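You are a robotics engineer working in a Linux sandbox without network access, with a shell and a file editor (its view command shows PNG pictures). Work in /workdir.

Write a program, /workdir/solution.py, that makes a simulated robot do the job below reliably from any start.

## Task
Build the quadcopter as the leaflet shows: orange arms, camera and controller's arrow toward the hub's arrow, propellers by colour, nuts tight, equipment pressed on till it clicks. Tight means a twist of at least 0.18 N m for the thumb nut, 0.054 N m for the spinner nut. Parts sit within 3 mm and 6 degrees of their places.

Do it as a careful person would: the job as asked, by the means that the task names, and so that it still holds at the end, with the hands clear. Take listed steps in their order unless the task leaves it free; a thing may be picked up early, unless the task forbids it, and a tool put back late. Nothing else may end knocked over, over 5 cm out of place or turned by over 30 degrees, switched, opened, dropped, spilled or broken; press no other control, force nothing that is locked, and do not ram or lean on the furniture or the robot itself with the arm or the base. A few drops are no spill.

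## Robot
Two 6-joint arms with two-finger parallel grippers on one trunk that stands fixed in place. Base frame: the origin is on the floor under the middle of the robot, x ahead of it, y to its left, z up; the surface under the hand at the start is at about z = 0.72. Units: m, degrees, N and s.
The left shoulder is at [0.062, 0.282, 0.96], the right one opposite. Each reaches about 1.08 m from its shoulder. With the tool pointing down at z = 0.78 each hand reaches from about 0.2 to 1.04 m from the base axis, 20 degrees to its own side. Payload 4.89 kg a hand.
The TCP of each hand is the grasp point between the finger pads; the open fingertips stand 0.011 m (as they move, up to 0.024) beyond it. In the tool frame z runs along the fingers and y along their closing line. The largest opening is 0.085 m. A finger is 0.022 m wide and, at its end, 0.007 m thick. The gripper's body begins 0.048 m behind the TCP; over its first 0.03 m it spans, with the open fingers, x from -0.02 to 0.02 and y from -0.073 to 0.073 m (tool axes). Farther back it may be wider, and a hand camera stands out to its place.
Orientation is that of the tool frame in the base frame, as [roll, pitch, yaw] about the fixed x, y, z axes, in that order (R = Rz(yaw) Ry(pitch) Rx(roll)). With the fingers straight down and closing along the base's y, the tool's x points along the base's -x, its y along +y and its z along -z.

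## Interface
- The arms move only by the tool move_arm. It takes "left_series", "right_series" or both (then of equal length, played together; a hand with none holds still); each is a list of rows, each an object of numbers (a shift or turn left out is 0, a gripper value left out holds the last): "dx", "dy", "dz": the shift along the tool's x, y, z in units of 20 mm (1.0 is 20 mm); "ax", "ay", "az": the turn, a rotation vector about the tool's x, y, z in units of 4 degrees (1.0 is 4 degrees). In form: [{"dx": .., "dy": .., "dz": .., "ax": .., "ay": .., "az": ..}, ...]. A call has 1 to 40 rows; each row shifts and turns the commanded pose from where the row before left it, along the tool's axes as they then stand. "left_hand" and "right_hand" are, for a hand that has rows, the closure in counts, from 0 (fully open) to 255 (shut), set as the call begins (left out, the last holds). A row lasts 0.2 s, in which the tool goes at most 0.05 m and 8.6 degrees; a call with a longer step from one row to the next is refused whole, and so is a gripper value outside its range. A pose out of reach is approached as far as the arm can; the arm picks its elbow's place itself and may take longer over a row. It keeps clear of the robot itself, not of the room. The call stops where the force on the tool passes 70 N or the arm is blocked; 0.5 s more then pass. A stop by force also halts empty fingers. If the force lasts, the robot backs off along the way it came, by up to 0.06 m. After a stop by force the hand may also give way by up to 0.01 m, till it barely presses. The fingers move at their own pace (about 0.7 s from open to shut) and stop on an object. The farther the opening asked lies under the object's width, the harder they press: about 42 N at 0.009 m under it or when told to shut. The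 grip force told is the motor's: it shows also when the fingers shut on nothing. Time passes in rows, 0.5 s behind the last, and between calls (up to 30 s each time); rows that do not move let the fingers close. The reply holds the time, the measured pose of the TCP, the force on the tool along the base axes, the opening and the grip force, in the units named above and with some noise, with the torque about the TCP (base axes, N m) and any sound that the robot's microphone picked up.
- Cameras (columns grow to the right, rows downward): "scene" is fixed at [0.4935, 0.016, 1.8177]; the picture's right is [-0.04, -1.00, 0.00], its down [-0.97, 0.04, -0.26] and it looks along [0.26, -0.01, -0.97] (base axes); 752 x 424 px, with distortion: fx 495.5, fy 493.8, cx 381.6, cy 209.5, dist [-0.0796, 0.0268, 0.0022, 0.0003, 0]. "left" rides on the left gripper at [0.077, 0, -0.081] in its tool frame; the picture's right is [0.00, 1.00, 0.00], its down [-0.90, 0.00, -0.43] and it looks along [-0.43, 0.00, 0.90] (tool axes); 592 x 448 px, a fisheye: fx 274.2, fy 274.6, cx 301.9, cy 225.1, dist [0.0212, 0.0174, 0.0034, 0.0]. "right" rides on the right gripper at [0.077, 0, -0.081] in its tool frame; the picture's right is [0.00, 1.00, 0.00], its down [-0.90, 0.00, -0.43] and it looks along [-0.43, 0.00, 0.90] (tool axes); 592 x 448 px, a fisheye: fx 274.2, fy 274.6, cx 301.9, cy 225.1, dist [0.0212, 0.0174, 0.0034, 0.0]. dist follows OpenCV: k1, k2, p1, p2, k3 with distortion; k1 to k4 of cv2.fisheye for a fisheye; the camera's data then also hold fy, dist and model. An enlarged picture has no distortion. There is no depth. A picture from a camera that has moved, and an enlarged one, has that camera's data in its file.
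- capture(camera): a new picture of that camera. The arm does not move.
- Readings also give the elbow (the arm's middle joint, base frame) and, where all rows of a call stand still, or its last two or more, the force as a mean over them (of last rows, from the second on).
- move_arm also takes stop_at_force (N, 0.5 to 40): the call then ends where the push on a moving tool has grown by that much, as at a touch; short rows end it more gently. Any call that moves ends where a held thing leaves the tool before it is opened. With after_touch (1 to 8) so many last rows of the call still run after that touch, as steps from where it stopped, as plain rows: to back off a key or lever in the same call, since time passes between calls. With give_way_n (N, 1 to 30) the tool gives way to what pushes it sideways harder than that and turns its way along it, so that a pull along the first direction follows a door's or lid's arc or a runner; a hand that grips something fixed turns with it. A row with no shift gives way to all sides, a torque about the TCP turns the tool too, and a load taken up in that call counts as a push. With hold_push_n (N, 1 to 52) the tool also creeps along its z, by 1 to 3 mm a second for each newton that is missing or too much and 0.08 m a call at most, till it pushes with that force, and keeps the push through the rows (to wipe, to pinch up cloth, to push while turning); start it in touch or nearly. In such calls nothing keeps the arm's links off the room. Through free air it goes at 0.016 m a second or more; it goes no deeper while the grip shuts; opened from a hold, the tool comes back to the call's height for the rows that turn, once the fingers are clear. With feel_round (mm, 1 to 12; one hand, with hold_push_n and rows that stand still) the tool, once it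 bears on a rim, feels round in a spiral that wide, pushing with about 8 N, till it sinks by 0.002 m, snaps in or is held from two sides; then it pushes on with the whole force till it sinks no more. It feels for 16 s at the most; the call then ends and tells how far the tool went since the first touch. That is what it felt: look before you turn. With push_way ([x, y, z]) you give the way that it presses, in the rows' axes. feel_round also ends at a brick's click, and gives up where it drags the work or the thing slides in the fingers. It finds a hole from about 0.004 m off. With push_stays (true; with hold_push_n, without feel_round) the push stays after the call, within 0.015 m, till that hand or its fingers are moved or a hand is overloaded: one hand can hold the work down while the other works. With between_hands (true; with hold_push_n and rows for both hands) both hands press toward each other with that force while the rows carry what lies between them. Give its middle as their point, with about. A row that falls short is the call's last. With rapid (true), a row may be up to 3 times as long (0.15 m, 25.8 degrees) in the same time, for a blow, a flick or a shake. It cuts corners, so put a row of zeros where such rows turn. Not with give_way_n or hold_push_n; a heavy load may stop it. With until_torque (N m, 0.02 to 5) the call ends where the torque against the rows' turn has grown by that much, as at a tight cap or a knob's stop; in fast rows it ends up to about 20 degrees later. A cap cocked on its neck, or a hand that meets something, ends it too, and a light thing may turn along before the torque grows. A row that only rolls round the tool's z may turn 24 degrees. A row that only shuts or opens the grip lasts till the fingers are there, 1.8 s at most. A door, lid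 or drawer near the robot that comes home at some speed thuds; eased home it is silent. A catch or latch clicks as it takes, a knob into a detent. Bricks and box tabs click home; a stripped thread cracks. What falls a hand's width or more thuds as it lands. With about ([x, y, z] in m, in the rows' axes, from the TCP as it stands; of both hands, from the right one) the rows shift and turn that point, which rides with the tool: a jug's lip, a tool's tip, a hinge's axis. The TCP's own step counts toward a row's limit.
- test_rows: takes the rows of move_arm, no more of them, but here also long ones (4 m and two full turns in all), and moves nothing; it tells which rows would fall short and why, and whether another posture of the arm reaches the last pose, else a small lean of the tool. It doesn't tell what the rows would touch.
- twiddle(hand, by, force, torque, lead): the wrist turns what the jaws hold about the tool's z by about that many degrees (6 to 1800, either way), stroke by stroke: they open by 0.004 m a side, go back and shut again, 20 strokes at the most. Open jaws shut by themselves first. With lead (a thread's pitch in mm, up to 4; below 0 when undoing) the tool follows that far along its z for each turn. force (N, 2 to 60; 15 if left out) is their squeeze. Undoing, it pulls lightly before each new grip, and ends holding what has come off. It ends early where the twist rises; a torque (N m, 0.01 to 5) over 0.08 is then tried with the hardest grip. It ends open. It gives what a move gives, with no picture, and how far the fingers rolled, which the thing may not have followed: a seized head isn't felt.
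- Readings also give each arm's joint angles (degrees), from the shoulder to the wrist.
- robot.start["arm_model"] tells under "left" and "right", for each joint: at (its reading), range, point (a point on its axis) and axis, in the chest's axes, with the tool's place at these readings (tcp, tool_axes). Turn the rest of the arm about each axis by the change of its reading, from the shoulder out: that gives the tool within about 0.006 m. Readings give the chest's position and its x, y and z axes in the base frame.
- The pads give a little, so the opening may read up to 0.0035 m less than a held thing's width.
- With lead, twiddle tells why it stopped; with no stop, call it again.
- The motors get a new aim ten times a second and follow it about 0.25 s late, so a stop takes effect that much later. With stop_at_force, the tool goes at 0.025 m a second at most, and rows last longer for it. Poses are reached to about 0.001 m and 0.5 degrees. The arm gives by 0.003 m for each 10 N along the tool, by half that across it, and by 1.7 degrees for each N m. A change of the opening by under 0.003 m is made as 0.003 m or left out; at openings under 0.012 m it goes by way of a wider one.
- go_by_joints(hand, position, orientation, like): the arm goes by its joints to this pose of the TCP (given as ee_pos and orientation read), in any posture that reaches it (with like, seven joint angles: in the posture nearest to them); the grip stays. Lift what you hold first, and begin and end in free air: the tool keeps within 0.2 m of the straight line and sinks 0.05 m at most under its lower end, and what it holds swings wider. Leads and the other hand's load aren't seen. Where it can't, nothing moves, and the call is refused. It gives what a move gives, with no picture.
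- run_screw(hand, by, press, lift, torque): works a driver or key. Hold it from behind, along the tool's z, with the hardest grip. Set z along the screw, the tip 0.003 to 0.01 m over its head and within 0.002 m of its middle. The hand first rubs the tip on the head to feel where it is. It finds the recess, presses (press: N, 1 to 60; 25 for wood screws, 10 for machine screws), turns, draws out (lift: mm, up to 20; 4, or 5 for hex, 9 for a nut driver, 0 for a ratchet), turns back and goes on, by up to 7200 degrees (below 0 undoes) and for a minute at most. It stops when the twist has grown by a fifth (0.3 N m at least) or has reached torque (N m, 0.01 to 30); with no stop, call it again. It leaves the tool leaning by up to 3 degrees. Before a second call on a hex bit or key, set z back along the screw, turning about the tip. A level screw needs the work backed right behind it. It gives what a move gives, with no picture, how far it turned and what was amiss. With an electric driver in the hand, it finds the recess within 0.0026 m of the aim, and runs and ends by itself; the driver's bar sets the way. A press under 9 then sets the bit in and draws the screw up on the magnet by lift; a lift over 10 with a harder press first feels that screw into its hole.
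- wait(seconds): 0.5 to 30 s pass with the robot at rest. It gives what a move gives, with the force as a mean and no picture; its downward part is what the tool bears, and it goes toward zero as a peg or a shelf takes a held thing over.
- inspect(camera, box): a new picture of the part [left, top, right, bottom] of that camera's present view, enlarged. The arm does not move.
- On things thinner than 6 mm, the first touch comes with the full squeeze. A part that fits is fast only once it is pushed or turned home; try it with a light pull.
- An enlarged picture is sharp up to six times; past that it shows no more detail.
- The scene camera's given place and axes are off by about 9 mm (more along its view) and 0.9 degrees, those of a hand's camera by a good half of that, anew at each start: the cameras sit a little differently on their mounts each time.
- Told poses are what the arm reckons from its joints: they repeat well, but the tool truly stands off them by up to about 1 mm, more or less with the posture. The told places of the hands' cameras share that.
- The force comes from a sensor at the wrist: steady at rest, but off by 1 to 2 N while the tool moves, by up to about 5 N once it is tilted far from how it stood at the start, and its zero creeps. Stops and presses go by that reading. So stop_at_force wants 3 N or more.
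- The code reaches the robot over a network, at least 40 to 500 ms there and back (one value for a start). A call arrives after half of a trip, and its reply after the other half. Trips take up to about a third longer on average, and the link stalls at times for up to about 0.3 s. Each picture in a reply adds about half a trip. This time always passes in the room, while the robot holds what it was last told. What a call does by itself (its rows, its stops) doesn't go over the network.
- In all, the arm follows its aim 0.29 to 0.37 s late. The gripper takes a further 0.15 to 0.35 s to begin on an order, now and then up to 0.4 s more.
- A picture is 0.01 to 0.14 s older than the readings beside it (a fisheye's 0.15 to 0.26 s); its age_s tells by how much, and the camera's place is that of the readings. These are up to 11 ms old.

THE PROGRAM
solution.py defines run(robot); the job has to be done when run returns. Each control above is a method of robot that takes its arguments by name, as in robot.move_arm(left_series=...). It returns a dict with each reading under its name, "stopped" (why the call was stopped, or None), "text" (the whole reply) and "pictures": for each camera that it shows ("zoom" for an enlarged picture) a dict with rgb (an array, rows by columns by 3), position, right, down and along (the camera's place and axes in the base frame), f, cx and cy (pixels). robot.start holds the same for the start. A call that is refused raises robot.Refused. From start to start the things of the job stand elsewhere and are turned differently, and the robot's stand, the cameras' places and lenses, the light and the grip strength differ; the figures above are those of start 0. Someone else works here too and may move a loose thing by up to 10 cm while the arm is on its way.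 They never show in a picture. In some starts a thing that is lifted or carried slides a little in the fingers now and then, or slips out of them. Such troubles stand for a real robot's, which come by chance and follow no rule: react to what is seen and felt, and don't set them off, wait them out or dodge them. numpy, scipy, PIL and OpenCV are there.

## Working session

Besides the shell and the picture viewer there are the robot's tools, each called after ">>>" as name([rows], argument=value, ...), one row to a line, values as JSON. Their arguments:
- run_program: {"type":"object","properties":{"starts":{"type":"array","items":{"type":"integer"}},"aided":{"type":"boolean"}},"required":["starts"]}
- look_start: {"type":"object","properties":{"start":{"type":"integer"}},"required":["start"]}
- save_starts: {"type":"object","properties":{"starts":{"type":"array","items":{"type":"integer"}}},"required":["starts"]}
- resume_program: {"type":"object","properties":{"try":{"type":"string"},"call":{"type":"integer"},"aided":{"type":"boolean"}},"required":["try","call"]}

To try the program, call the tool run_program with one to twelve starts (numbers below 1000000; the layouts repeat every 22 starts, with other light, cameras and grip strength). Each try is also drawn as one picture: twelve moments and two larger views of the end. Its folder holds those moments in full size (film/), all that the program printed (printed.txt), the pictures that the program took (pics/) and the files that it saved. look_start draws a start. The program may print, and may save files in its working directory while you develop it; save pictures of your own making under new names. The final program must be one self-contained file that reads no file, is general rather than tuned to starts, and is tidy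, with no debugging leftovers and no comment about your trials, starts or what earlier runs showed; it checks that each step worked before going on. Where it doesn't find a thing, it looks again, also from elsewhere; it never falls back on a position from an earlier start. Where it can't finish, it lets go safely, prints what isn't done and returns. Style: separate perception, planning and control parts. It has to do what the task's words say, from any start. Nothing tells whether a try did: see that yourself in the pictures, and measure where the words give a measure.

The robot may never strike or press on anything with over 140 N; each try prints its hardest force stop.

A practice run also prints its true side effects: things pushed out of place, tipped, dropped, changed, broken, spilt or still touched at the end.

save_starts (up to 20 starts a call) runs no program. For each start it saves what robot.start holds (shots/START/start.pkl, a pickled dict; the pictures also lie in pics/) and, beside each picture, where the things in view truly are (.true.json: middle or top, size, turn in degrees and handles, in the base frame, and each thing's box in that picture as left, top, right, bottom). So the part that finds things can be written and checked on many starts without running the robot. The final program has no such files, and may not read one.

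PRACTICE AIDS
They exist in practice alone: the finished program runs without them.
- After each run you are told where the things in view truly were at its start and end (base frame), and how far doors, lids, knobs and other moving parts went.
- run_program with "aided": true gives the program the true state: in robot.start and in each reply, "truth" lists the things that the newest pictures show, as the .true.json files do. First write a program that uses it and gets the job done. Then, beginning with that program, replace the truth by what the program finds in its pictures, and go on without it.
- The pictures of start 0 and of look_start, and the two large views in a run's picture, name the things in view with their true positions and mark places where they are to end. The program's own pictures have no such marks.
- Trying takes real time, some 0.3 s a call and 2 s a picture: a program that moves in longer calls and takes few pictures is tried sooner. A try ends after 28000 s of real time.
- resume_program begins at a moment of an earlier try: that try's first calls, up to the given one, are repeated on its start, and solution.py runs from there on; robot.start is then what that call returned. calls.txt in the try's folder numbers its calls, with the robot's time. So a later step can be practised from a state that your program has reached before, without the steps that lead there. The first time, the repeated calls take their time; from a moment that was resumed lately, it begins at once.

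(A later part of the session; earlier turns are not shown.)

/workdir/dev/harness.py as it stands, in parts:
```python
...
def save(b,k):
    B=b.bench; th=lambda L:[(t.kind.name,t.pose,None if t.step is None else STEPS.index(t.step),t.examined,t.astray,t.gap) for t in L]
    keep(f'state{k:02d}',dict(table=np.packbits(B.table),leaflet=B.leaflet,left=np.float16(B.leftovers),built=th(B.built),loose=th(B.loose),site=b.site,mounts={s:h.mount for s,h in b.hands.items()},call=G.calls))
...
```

>>> resume_program(try="035_start101", call=221, aided=true)

```text
start 101: the program ran to its end; ended at 935 s after 81 calls; force stops 0; side effects: none; picture: runs/038_start101/film.png
truly, at the start (base frame, m): quadcopter hub middle [0.777, -0.073, 0.743], turned -93.0 degrees; motor arm middle [0.631, 0.004, 0.748], turned 26.0 degrees; motor arm middle [0.762, 0.235, 0.755], turned -177.0 degrees; motor arm middle [0.765, 0.175, 0.755], turned -177.0 degrees; motor arm middle [0.759, 0.295, 0.755], turned -177.0 degrees; top deck middle [0.903, 0.153, 0.74], turned 178.0 degrees; small propeller middle [0.825, -0.224, 0.725], turned 173.0 degrees; small propeller middle [0.737, -0.415, 0.725], turned -17.0 degrees; small propeller middle [0.703, -0.317, 0.725], turned 180.0 degrees; small propeller middle [0.729, -0.488, 0.725], turned -7.0 degrees; thumb nut middle [0.891, -0.106, 0.726], turned -20.0 degrees; flight controller middle [0.943, -0.326, 0.727], turned -89.0 degrees; small battery middle [1.087, -0.465, 0.731], turned -139.0 degrees; nose camera middle [1.028, -0.435, 0.731], turned -177.0 degrees; snap canopy middle [0.956, -0.55, 0.734], turned -120.0 degrees; compass mast middle [0.817, -0.289, 0.734], turned 2.0 degrees
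truly, at the end (base frame, m): quadcopter hub middle [0.549, -0.163, 0.744], turned 165.0 degrees; motor arm middle [0.512, -0.094, 0.755], turned 117.0 degrees; motor arm middle [0.618, -0.124, 0.755], turned 29.0 degrees; motor arm middle [0.588, -0.231, 0.755], turned -60.0 degrees; motor arm middle [0.481, -0.201, 0.755], turned -151.0 degrees; top deck middle [0.548, -0.169, 0.757], turned 167.0 degrees; small propeller middle [0.825, -0.224, 0.725], turned 173.0 degrees; small propeller middle [0.737, -0.415, 0.725], turned -17.0 degrees; small propeller middle [0.703, -0.317, 0.725], turned 180.0 degrees; small propeller middle [0.729, -0.488, 0.725], turned -7.0 degrees; thumb nut middle [0.549, -0.163, 0.759], turned -18.0 degrees; flight controller middle [0.943, -0.326, 0.727], turned -89.0 degrees; small battery middle [1.087, -0.465, 0.731], turned -139.0 degrees; nose camera middle [1.028, -0.435, 0.731], turned -177.0 degrees; snap canopy middle [0.956, -0.55, 0.734], turned -120.0 degrees; compass mast middle [0.817, -0.289, 0.734], turned 2.0 degrees
True [('thumb nut', True, 0.0)]
```

```bash
cd /workdir; cut -c1-170 runs/037*/log.txt | tail -60
```

```text
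cut: 'runs/037*/log.txt': No such file or directory
```

```bash
cd /workdir; cut -c1-150 runs/038*/log.txt | tail -50; cat src/*.py > solution.py; cp solution.py dev/sol_v4.py; python3 -c "import solution"; md5sum solution.py; grep -n -i "start [0-9]\|trial\|debug\|TODO" solution.py | head
```

```text
   2  552 down 0.7913 0.7884 0.0347
   3  598    twiddle 2 720 [-1.0 -0.4 0.5] F [0.2 -0.5 -0.2] open 38.1
   4  604 ran 0.0037 0.7863 0.0381
   7  611 STEP 6 thumb nut cpu 1
  29  639    follow build #1 q0.53 [5.3 -5.0 -0.8] [-0.0 0.0 -0.9] 
  29  639    follow build #2 q0.54 [0.3 0.1 -0.6] [0.0 0.0 0.1] 
  29  639    locate thumb nut #3 q0.38 at [555.9 -165.5 756.3] tr [5.9 -4.5 -0.3] y0 t0/0 cpu5
  29  639    stock True missing [] cpu17
  37  676    mount 4 [-0.0 -3.8 -3.2] [-0.3 0.2 0.0] q0.61 tr [-0.1 0.0 1.3] y-1 t0/0
  46  710    mount 4 [4.8 -3.0 -5.5] [0.2 -0.1 -0.8] q0.56 tr [0.1 -0.7 0.7] y-1 t0/0
  46  710    follow build #5 q0.63 [-0.8 -1.3 -0.3] [-0.0 0.0 -0.1] 
  46  710    follow build #6 q0.63 [0.0 0.0 -0.2] [-0.0 -0.0 0.0] 
  46  710    locate thumb nut #7 q0.47 at [549.6 -162.5 757.5] tr [-0.5 -1.5 0.9] y0 t0/0 cpu5
  46  710    stock True missing [] cpu15
  53  755    identify thumb nut #9 q0.00 at [534.0 -178.0 720.0] moved [-15.5 -15.5 -37.5] tr [-16.0 -17.0 -36.6] y0 t0/0 cpu1
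  53  755    locate thumb nut #10 q0.54 at [550.2 -161.1 757.6] tr [0.1 -0.0 1.0] y0 t1/0 cpu4
  53  755    identify thumb nut #11 q0.00 at [534.6 -176.5 720.0] moved [-15.5 -15.5 -37.6] tr [-15.4 -15.5 -36.6] y0 t0/0 cpu1
  53  755 ADOPT 0.004778151460123281
  58  773    sight_anchors topdeck #12 q0.68 [0.7 1.3 0.7] [0.0 0.0 -0.1] tr [0.2 -0.5 0.5] y1 t0/0
  58  773    sits thumbnut #13 q0.69 [0.1 0.3 -0.6] [-0.0 0.0 -3.5] tr [0.1 -0.4 1.1] y0 t0/0
  60  779    reach_for thumbnut #14 q0.58 [-0.0 -0.2 -0.0] [-0.0 -0.0 3.3] tr [0.1 -0.6 1.1] y0 t0/0
  62  784    steady ('[90.9 0.0 13.9]', 'lean 45', 'roll -30') cpu0.6
  65  793    sight_anchors topdeck #15 q0.57 [0.1 1.0 0.2] [-0.1 0.0 0.1] tr [0.3 0.5 0.7] y1 t0/0
  68  800    shut 47.9 F [-2.1 1.2 1.3]
  70  845    twiddle 2 720 [-0.7 -1.0 -1.5] F [0.0 -0.1 -0.4] open 38.1
  72  895    twiddle 2 720 [-0.7 -0.8 -1.1] F [0.1 -0.6 -0.5] open 36.0
  74  918    STOPPED twiddle the twist at the wrist rose to the torque asked for
  74  918    twiddle 2 49 [0.6 -0.8 0.2] F [0.2 -0.5 -0.6] open 36.0
  81  934    sight_anchors topdeck #16 q0.65 [-0.8 -1.6 -0.3] [-0.0 0.0 -0.2] tr [-0.3 -0.2 0.4] y-0 t0/0
  81  934    sits thumbnut #17 q0.68 [-0.3 -0.4 -0.0] [0.1 -0.1 0.2] tr [-0.0 0.2 0.9] y0 t0/0
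  81  934 DONE 6 h0 a-3 a-1 a0 a-1 d2
  81  934 END cpu 67 mem 575 MB
4852405477b25840fc7e61d421624b72  solution.py
```

>>> run_program(starts=[105,106,107,93])

```text
start 105: the program ran to its end; ended at 2856 s after 871 calls; force stops 0; side effects: none; picture: runs/039_start105/film.png
truly, at the start (base frame, m): quadcopter hub middle [0.778, -0.053, 0.743], turned -87.0 degrees; motor arm middle [0.673, 0.084, 0.755], turned 157.0 degrees; motor arm middle [0.72, 0.195, 0.755], turned 157.0 degrees; motor arm middle [0.696, 0.139, 0.755], turned 157.0 degrees; motor arm middle [0.661, 0.337, 0.748], turned 112.0 degrees; top deck middle [1.043, 0.237, 0.736], turned 91.0 degrees; small propeller middle [0.699, -0.222, 0.725], turned -36.0 degrees; small propeller middle [0.833, -0.433, 0.725], turned 4.0 degrees; small propeller middle [0.772, -0.329, 0.725], turned -2.0 degrees; small propeller middle [0.743, -0.518, 0.725], turned 18.0 degrees; thumb nut middle [0.916, -0.031, 0.726], turned -12.0 degrees; flight controller middle [0.927, -0.146, 0.727], turned -114.0 degrees; small battery middle [0.641, -0.437, 0.731], turned 19.0 degrees; nose camera middle [0.919, -0.303, 0.731], turned -37.0 degrees; snap canopy middle [0.889, -0.561, 0.734], turned 78.0 degrees; compass mast middle [0.859, 0.044, 0.734], turned -160.0 degrees
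truly, at the end (base frame, m): quadcopter hub middle [0.542, -0.058, 0.744], turned -3.0 degrees; motor arm middle [0.595, -0.115, 0.755], turned -47.0 degrees; motor arm middle [0.484, -0.111, 0.755], turned -137.0 degrees; motor arm middle [0.488, -0.001, 0.755], turned 134.0 degrees; motor arm middle [0.599, -0.004, 0.755], turned 45.0 degrees; top deck middle [0.542, -0.051, 0.757], turned -1.0 degrees; small propeller middle [0.45, -0.143, 0.776], turned -47.0 degrees; small propeller middle [0.626, -0.149, 0.776], turned 43.0 degrees; small propeller middle [0.631, 0.029, 0.776], turned -45.0 degrees; small propeller middle [0.455, 0.032, 0.776], turned 45.0 degrees; small battery middle [0.542, -0.006, 0.764], turned 179.0 degrees; nose camera middle [0.54, -0.145, 0.764], turned -1.0 degrees; snap canopy middle [0.541, -0.081, 0.767], turned 179.0 degrees; compass mast middle [0.543, 0.04, 0.779], turned -17.0 degrees; spinner nut middle [0.626, -0.149, 0.793], turned -56.0 degrees; spinner nut middle [0.456, 0.032, 0.793], turned -75.0 degrees
Step 1: the hub slipped out of the fingers.
Step 5: the fingers did not close on the battery as they should.
Step 5: the battery is not where it was seen.
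Step 9: the spinner nut slipped out of the fingers.

start 106: the program ran to its end; ended at 2779 s after 859 calls; force stops 0; side effects: none; picture: runs/039_start106/film.png
truly, at the start (base frame, m): quadcopter hub middle [0.825, -0.125, 0.743], turned -159.0 degrees; motor arm middle [0.688, 0.057, 0.748], turned 66.0 degrees; motor arm middle [0.816, 0.192, 0.755], turned -174.0 degrees; motor arm middle [0.823, 0.133, 0.755], turned -174.0 degrees; motor arm middle [0.596, 0.142, 0.748], turned -73.0 degrees; top deck middle [1.056, 0.256, 0.737], turned 123.0 degrees; small propeller middle [0.752, -0.314, 0.725], turned -17.0 degrees; small propeller middle [0.74, -0.483, 0.725], turned -16.0 degrees; small propeller middle [0.705, -0.376, 0.725], turned 6.0 degrees; small propeller middle [0.732, -0.598, 0.725], turned -66.0 degrees; thumb nut middle [0.823, 0.007, 0.726], turned 12.0 degrees; flight controller middle [0.959, -0.23, 0.727], turned -104.0 degrees; small battery middle [0.888, -0.243, 0.731], turned 172.0 degrees; nose camera middle [0.97, -0.334, 0.731], turned -151.0 degrees; snap canopy middle [1.086, -0.572, 0.734], turned -28.0 degrees; compass mast middle [1.04, -0.452, 0.734], turned 18.0 degrees
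truly, at the end (base frame, m): quadcopter hub middle [0.57, -0.141, 0.744], turned 164.0 degrees; motor arm middle [0.531, -0.073, 0.755], turned 120.0 degrees; motor arm middle [0.638, -0.103, 0.755], turned 30.0 degrees; motor arm middle [0.502, -0.179, 0.755], turned -150.0 degrees; motor arm middle [0.607, -0.209, 0.755], turned -61.0 degrees; top deck middle [0.568, -0.147, 0.757], turned 165.0 degrees; small propeller middle [0.678, -0.079, 0.776], turned -60.0 degrees; small propeller middle [0.508, -0.033, 0.776], turned 30.0 degrees; small propeller middle [0.462, -0.202, 0.776], turned -59.0 degrees; small propeller middle [0.63, -0.25, 0.776], turned 29.0 degrees; small battery middle [0.556, -0.191, 0.764], turned 165.0 degrees; nose camera middle [0.591, -0.056, 0.764], turned 165.0 degrees; snap canopy middle [0.575, -0.117, 0.767], turned -14.0 degrees; compass mast middle [0.545, -0.235, 0.779], turned 21.0 degrees; spinner nut middle [0.63, -0.25, 0.793], turned -112.0 degrees; spinner nut middle [0.508, -0.033, 0.793], turned 86.0 degrees
Step 7: the fingers did not close on the mast as they should.
Step 7: the mast is not where it was seen.

start 107: the program ran to its end; ended at 2426 s after 698 calls; force stops 0; side effects: none; picture: runs/039_start107/film.png
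truly, at the start (base frame, m): quadcopter hub middle [0.681, 0.128, 0.743], turned 31.0 degrees; motor arm middle [0.709, 0.257, 0.755], turned -179.0 degrees; motor arm middle [0.545, 0.352, 0.748], turned 172.0 degrees; motor arm middle [0.707, 0.317, 0.755], turned -179.0 degrees; motor arm middle [0.601, 0.498, 0.748], turned 10.0 degrees; top deck middle [1.008, 0.383, 0.735], turned 83.0 degrees; small propeller middle [0.67, -0.063, 0.725], turned -130.0 degrees; small propeller middle [0.588, -0.242, 0.725], turned -89.0 degrees; small propeller middle [0.695, -0.216, 0.725], turned 12.0 degrees; small propeller middle [0.666, -0.374, 0.725], turned 87.0 degrees; thumb nut middle [0.847, 0.211, 0.726], turned 34.0 degrees; flight controller middle [0.85, -0.05, 0.727], turned -82.0 degrees; small battery middle [1.015, -0.233, 0.731], turned 56.0 degrees; nose camera middle [0.81, -0.156, 0.731], turned -76.0 degrees; snap canopy middle [0.962, -0.355, 0.734], turned -90.0 degrees; compass mast middle [0.792, 0.083, 0.734], turned 180.0 degrees
truly, at the end (base frame, m): quadcopter hub middle [0.509, 0.023, 0.743], turned 179.0 degrees; motor arm middle [0.455, 0.08, 0.755], turned 133.0 degrees; motor arm middle [0.566, 0.077, 0.755], turned 45.0 degrees; motor arm middle [0.564, -0.033, 0.755], turned -45.0 degrees; motor arm middle [0.452, -0.031, 0.755], turned -136.0 degrees; top deck middle [0.51, 0.016, 0.757], turned -179.0 degrees; small propeller middle [0.598, 0.11, 0.776], turned 135.0 degrees; small propeller middle [0.424, 0.113, 0.776], turned 43.0 degrees; small propeller middle [0.419, -0.063, 0.776], turned -46.0 degrees; small propeller middle [0.596, -0.066, 0.776], turned -135.0 degrees; thumb nut middle [0.509, 0.023, 0.759], turned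 -59.0 degrees; flight controller middle [0.509, 0.067, 0.76], turned -180.0 degrees; small battery middle [0.51, -0.029, 0.764], turned 0.0 degrees; nose camera middle [0.509, 0.11, 0.764], turned -179.0 degrees; snap canopy middle [0.51, 0.047, 0.767], turned 1.0 degrees; compass mast middle [0.511, -0.075, 0.779], turned 113.0 degrees

start 93: the program ran to its end; ended at 2902 s after 784 calls; force stops 0; side effects: none; picture: runs/039_start93/film.png
truly, at the start (base frame, m): quadcopter hub middle [0.745, 0.022, 0.743], turned 122.0 degrees; motor arm middle [0.642, 0.146, 0.748], turned 174.0 degrees; motor arm middle [0.7, 0.326, 0.748], turned 4.0 degrees; motor arm middle [0.667, 0.258, 0.748], turned -3.0 degrees; motor arm middle [0.537, 0.338, 0.748], turned -89.0 degrees; top deck middle [0.921, 0.352, 0.74], turned 169.0 degrees; small propeller middle [0.812, -0.141, 0.725], turned -97.0 degrees; small propeller middle [0.817, -0.241, 0.725], turned 10.0 degrees; small propeller middle [0.57, -0.284, 0.725], turned -64.0 degrees; small propeller middle [0.726, -0.291, 0.725], turned 2.0 degrees; thumb nut middle [0.858, 0.052, 0.726], turned -88.0 degrees; flight controller middle [0.899, -0.011, 0.727], turned 139.0 degrees; small battery middle [0.98, -0.371, 0.731], turned -81.0 degrees; nose camera middle [1.014, -0.3, 0.731], turned -111.0 degrees; snap canopy middle [0.803, -0.442, 0.734], turned 101.0 degrees; compass mast middle [0.89, 0.163, 0.734], turned 71.0 degrees
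truly, at the end (base frame, m): quadcopter hub middle [0.61, -0.04, 0.744], turned 1.0 degrees; motor arm middle [0.666, -0.095, 0.755], turned -45.0 degrees; motor arm middle [0.554, -0.095, 0.755], turned -137.0 degrees; motor arm middle [0.555, 0.015, 0.755], turned 134.0 degrees; motor arm middle [0.665, 0.016, 0.755], turned 46.0 degrees; top deck middle [0.61, -0.034, 0.757], turned 3.0 degrees; small propeller middle [0.521, -0.127, 0.776], turned 134.0 degrees; small propeller middle [0.523, 0.048, 0.776], turned 44.0 degrees; small propeller middle [0.698, 0.048, 0.776], turned -45.0 degrees; small propeller middle [0.699, -0.128, 0.776], turned 45.0 degrees; thumb nut middle [0.61, -0.04, 0.759], turned -143.0 degrees; flight controller middle [0.612, -0.085, 0.76], turned 2.0 degrees; small battery middle [0.608, 0.012, 0.764], turned 3.0 degrees; nose camera middle [0.614, -0.127, 0.764], turned 3.0 degrees; snap canopy middle [0.611, -0.064, 0.767], turned -178.0 degrees; compass mast middle [0.606, 0.057, 0.779], turned 143.0 degrees
```

```bash
cd /workdir; md5sum solution.py dev/sol_v4.py; for s in 105 106 107 93; do cmp solution.py runs/039_start$s/solution.py; done; python3 - <<'E'
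from PIL import Image
import glob
def mont(runs,out):
    M=Image.new('RGB',(1280,400*len(runs)))
    for k,r in enumerate(runs):
        im=Image.open(f'runs/{r}/film.png').convert('RGB'); M.paste(im.crop((0,600,1280,1000)),(0,400*k))
    M.save(out)
mont(['039_start105','039_start106','039_start107','039_start93'],'/tmp/a.png')
runs=['039_start105','039_start106','039_start107','039_start93','035_start96','035_start97','035_start102','035_start104','035_start109']
M=Image.new('RGB',(1600,1600*9//4//1//1))
rows=[]
for r in runs:
    pics=sorted(glob.glob(f'runs/{r}/pics/*.png'),key=lambda p:int(p.split('/')[-1].split('_')[0]))
    rows.append(pics[-1])
M=Image.new('RGB',(1500,1500))
for k,r in enumerate(runs):
    f=sorted(glob.glob(f'runs/{r}/film/*.png'))[-1]; im=Image.open(f).convert('RGB')
    if k==0: print(im.size)
    M.paste(im.resize((500,int(500*im.size[1]/im.size[0]))),(500*(k%3),500*(k//3)))
M.save('/tmp/b.png')
E
python3 - <<'E'
import numpy as np
runs={105:((0.542,-0.058,-3),dict(deck=(0.542,-0.051,-1),batt=(0.542,-0.006,179),cam=(0.54,-0.145,-1),can=(0.541,-0.081,179),mast=(0.543,0.04,None)),[(0.45,-0.143),(0.626,-0.149),(0.631,0.029),(0.455,0.032)]),
106:((0.57,-0.141,164),dict(deck=(0.568,-0.147,165),batt=(0.556,-0.191,165),cam=(0.591,-0.056,165),can=(0.575,-0.117,-14),mast=(0.545,-0.235,None)),[(0.678,-0.079),(0.508,-0.033),(0.462,-0.202),(0.63,-0.25)]),
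107:((0.509,0.023,179),dict(deck=(0.51,0.016,-179),fc=(0.509,0.067,-180),batt=(0.51,-0.029,0),cam=(0.509,0.11,-179),can=(0.51,0.047,1),mast=(0.511,-0.075,None)),[(0.598,0.11),(0.424,0.113),(0.419,-0.063),(0.596,-0.066)]),
93:((0.61,-0.04,1),dict(deck=(0.61,-0.034,3),fc=(0.612,-0.085,2),batt=(0.608,0.012,3),cam=(0.614,-0.127,3),can=(0.611,-0.064,-178),mast=(0.606,0.057,None)),[(0.521,-0.127),(0.523,0.048),(0.698,0.048),(0.699,-0.128)])}
for s,(h,parts,props) in runs.items():
    a=np.radians(parts['deck'][2]-90); R=np.array([[np.cos(a),np.sin(a)],[-np.sin(a),np.cos(a)]])
    print(s,'deck-hub',(parts['deck'][2]-h[2]+180)%360-180,{k:np.round(R@(np.array(v[:2])-h[:2])*1000).tolist() for k,v in parts.items()},[round(float(np.hypot(p[0]-h[0],p[1]-h[1]))*1000) for p in props])
E
```

```text
4852405477b25840fc7e61d421624b72  solution.py
4852405477b25840fc7e61d421624b72  dev/sol_v4.py
(640, 400)
105 deck-hub 2 {'deck': [-7.0, -0.0], 'batt': [-52.0, -1.0], 'cam': [87.0, -0.0], 'can': [23.0, -1.0], 'mast': [-98.0, -1.0]} [125, 124, 124, 125]
106 deck-hub 1 {'deck': [-6.0, 0.0], 'batt': [-52.0, 1.0], 'cam': [88.0, 2.0], 'can': [24.0, 1.0], 'mast': [-97.0, -0.0]} [125, 125, 124, 124]
107 deck-hub 2 {'deck': [-7.0, -1.0], 'fc': [44.0, -1.0], 'batt': [-52.0, -0.0], 'cam': [87.0, -2.0], 'can': [24.0, -1.0], 'mast': [-98.0, -0.0]} [124, 124, 124, 124]
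93 deck-hub 2 {'deck': [-6.0, 0.0], 'fc': [45.0, -0.0], 'batt': [-52.0, 1.0], 'cam': [87.0, -1.0], 'can': [24.0, -0.0], 'mast': [-97.0, 1.0]} [124, 124, 124, 125]
```

View /tmp/a.png

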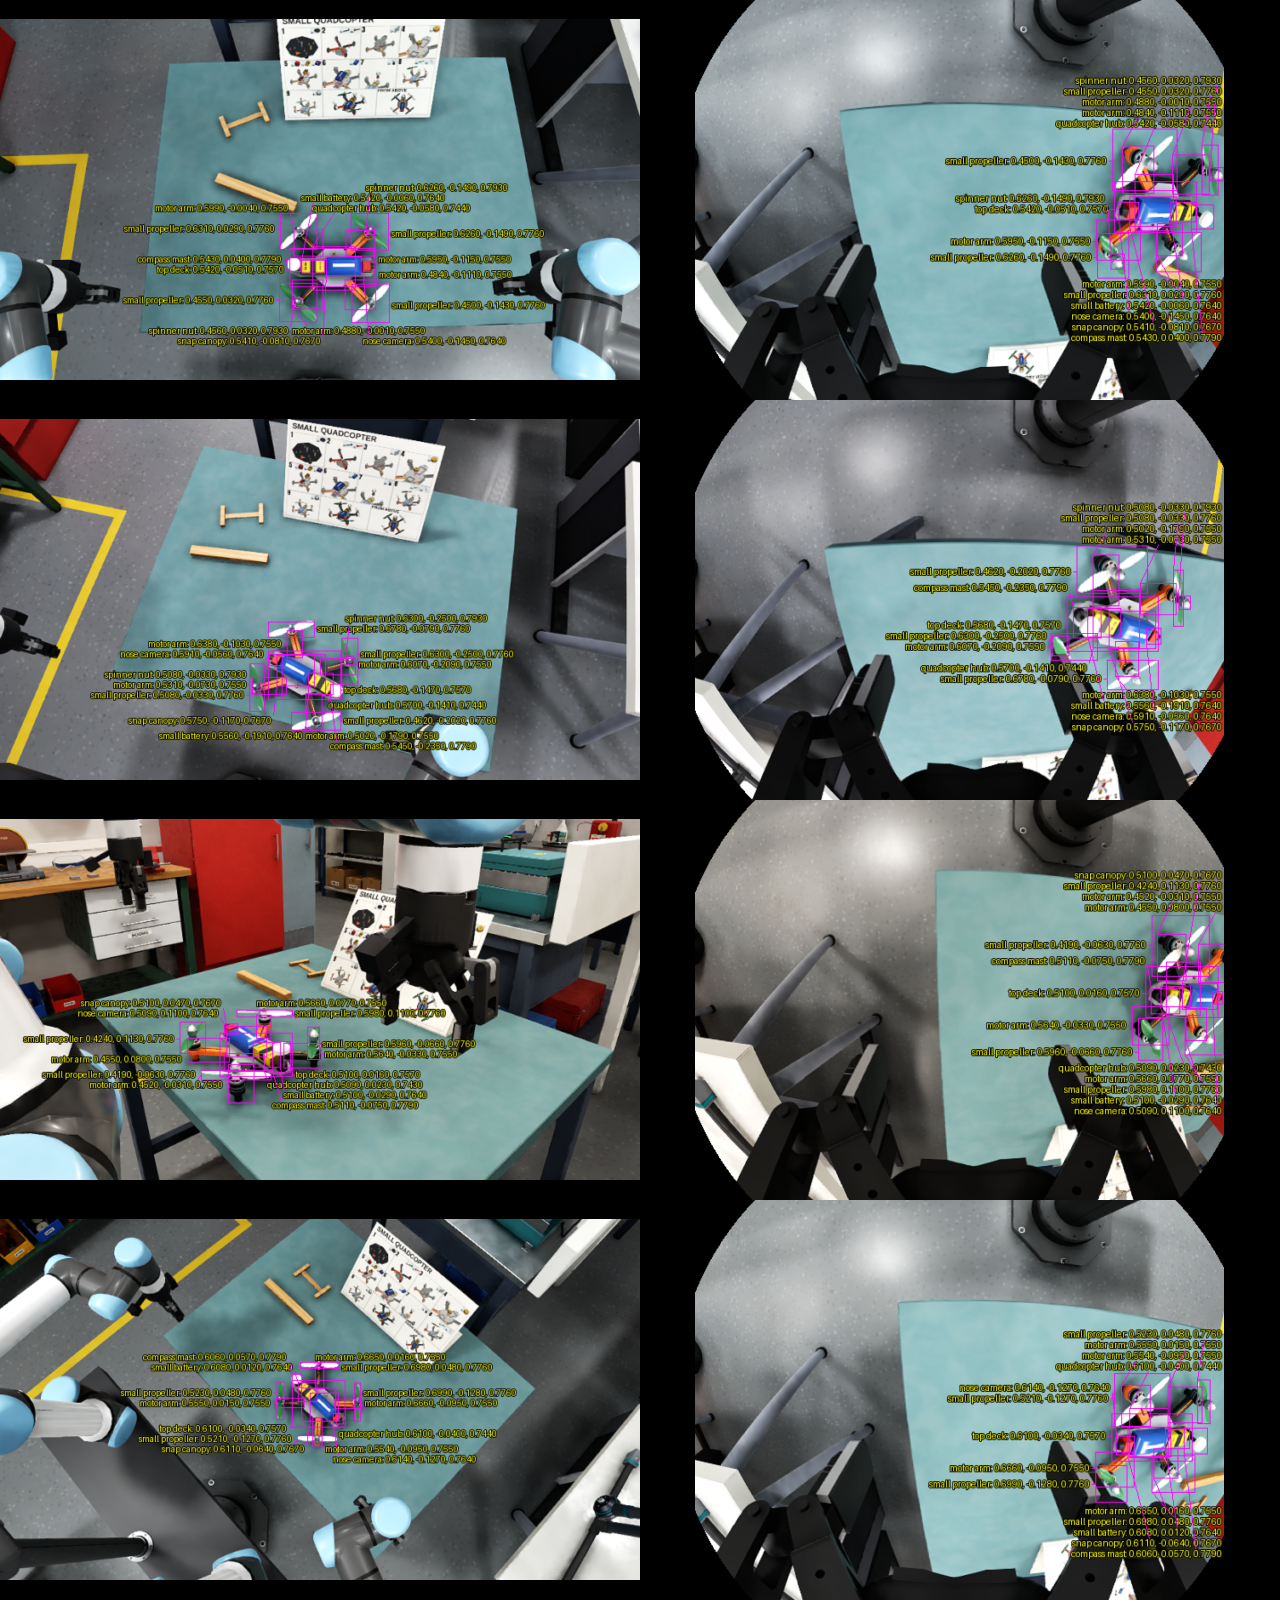

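```bash
cd /workdir; python3 - <<'E'
from PIL import Image
runs=['035_start96','035_start97','035_start102','035_start104','035_start109']
M=Image.new('RGB',(1280,400*len(runs)))
for k,r in enumerate(runs):
    M.paste(Image.open(f'runs/{r}/film.png').convert('RGB').crop((0,600,1280,1000)),(0,400*k))
M.save('/tmp/a.png')
E
grep -n "open(\|pickle\|/workdir\|truth" solution.py | head; head -24 solution.py
```

```text
"""Builds the small quadcopter of the leaflet with two arms.

The file has four parts: the parts' shapes, perception (pictures to poses), planning (grasps,
free places, arm postures) and control (motions and the building steps).  Lengths are in metres
and angles in degrees; only the shapes are written in millimetres.  A pose is a 4 x 4 matrix.
"""
import contextlib
import dataclasses
import functools
import itertools

import cv2
import numpy as np
from scipy import ndimage
from scipy.optimize import least_squares
from scipy.spatial import ConvexHull, cKDTree
from scipy.spatial.distance import cdist
from scipy.spatial.transform import Rotation

MM = 0.001
X, Y, Z = np.eye(3)


# ======================================================================================
```

View /tmp/a.png

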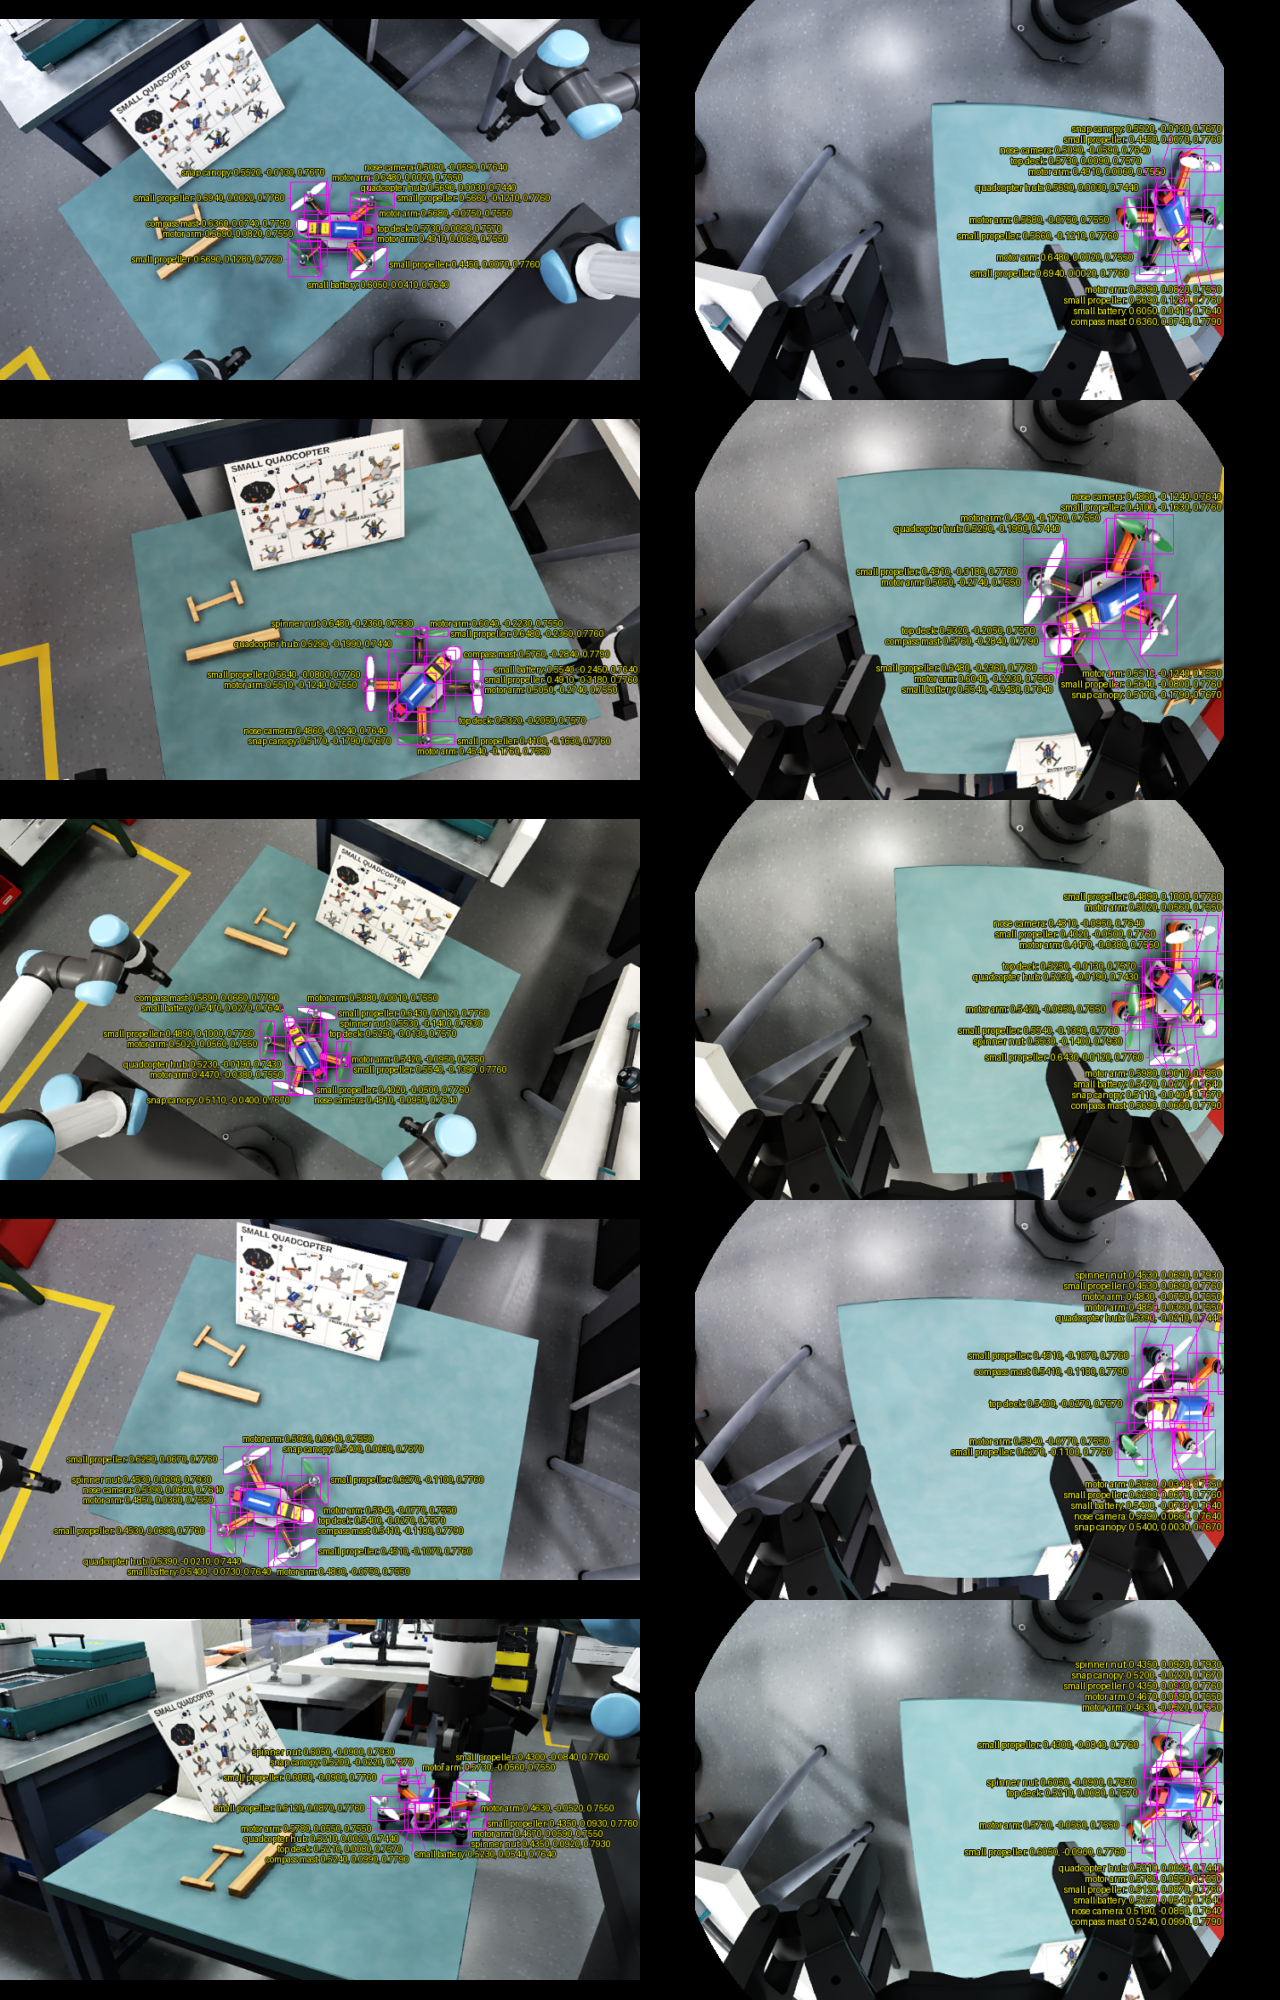

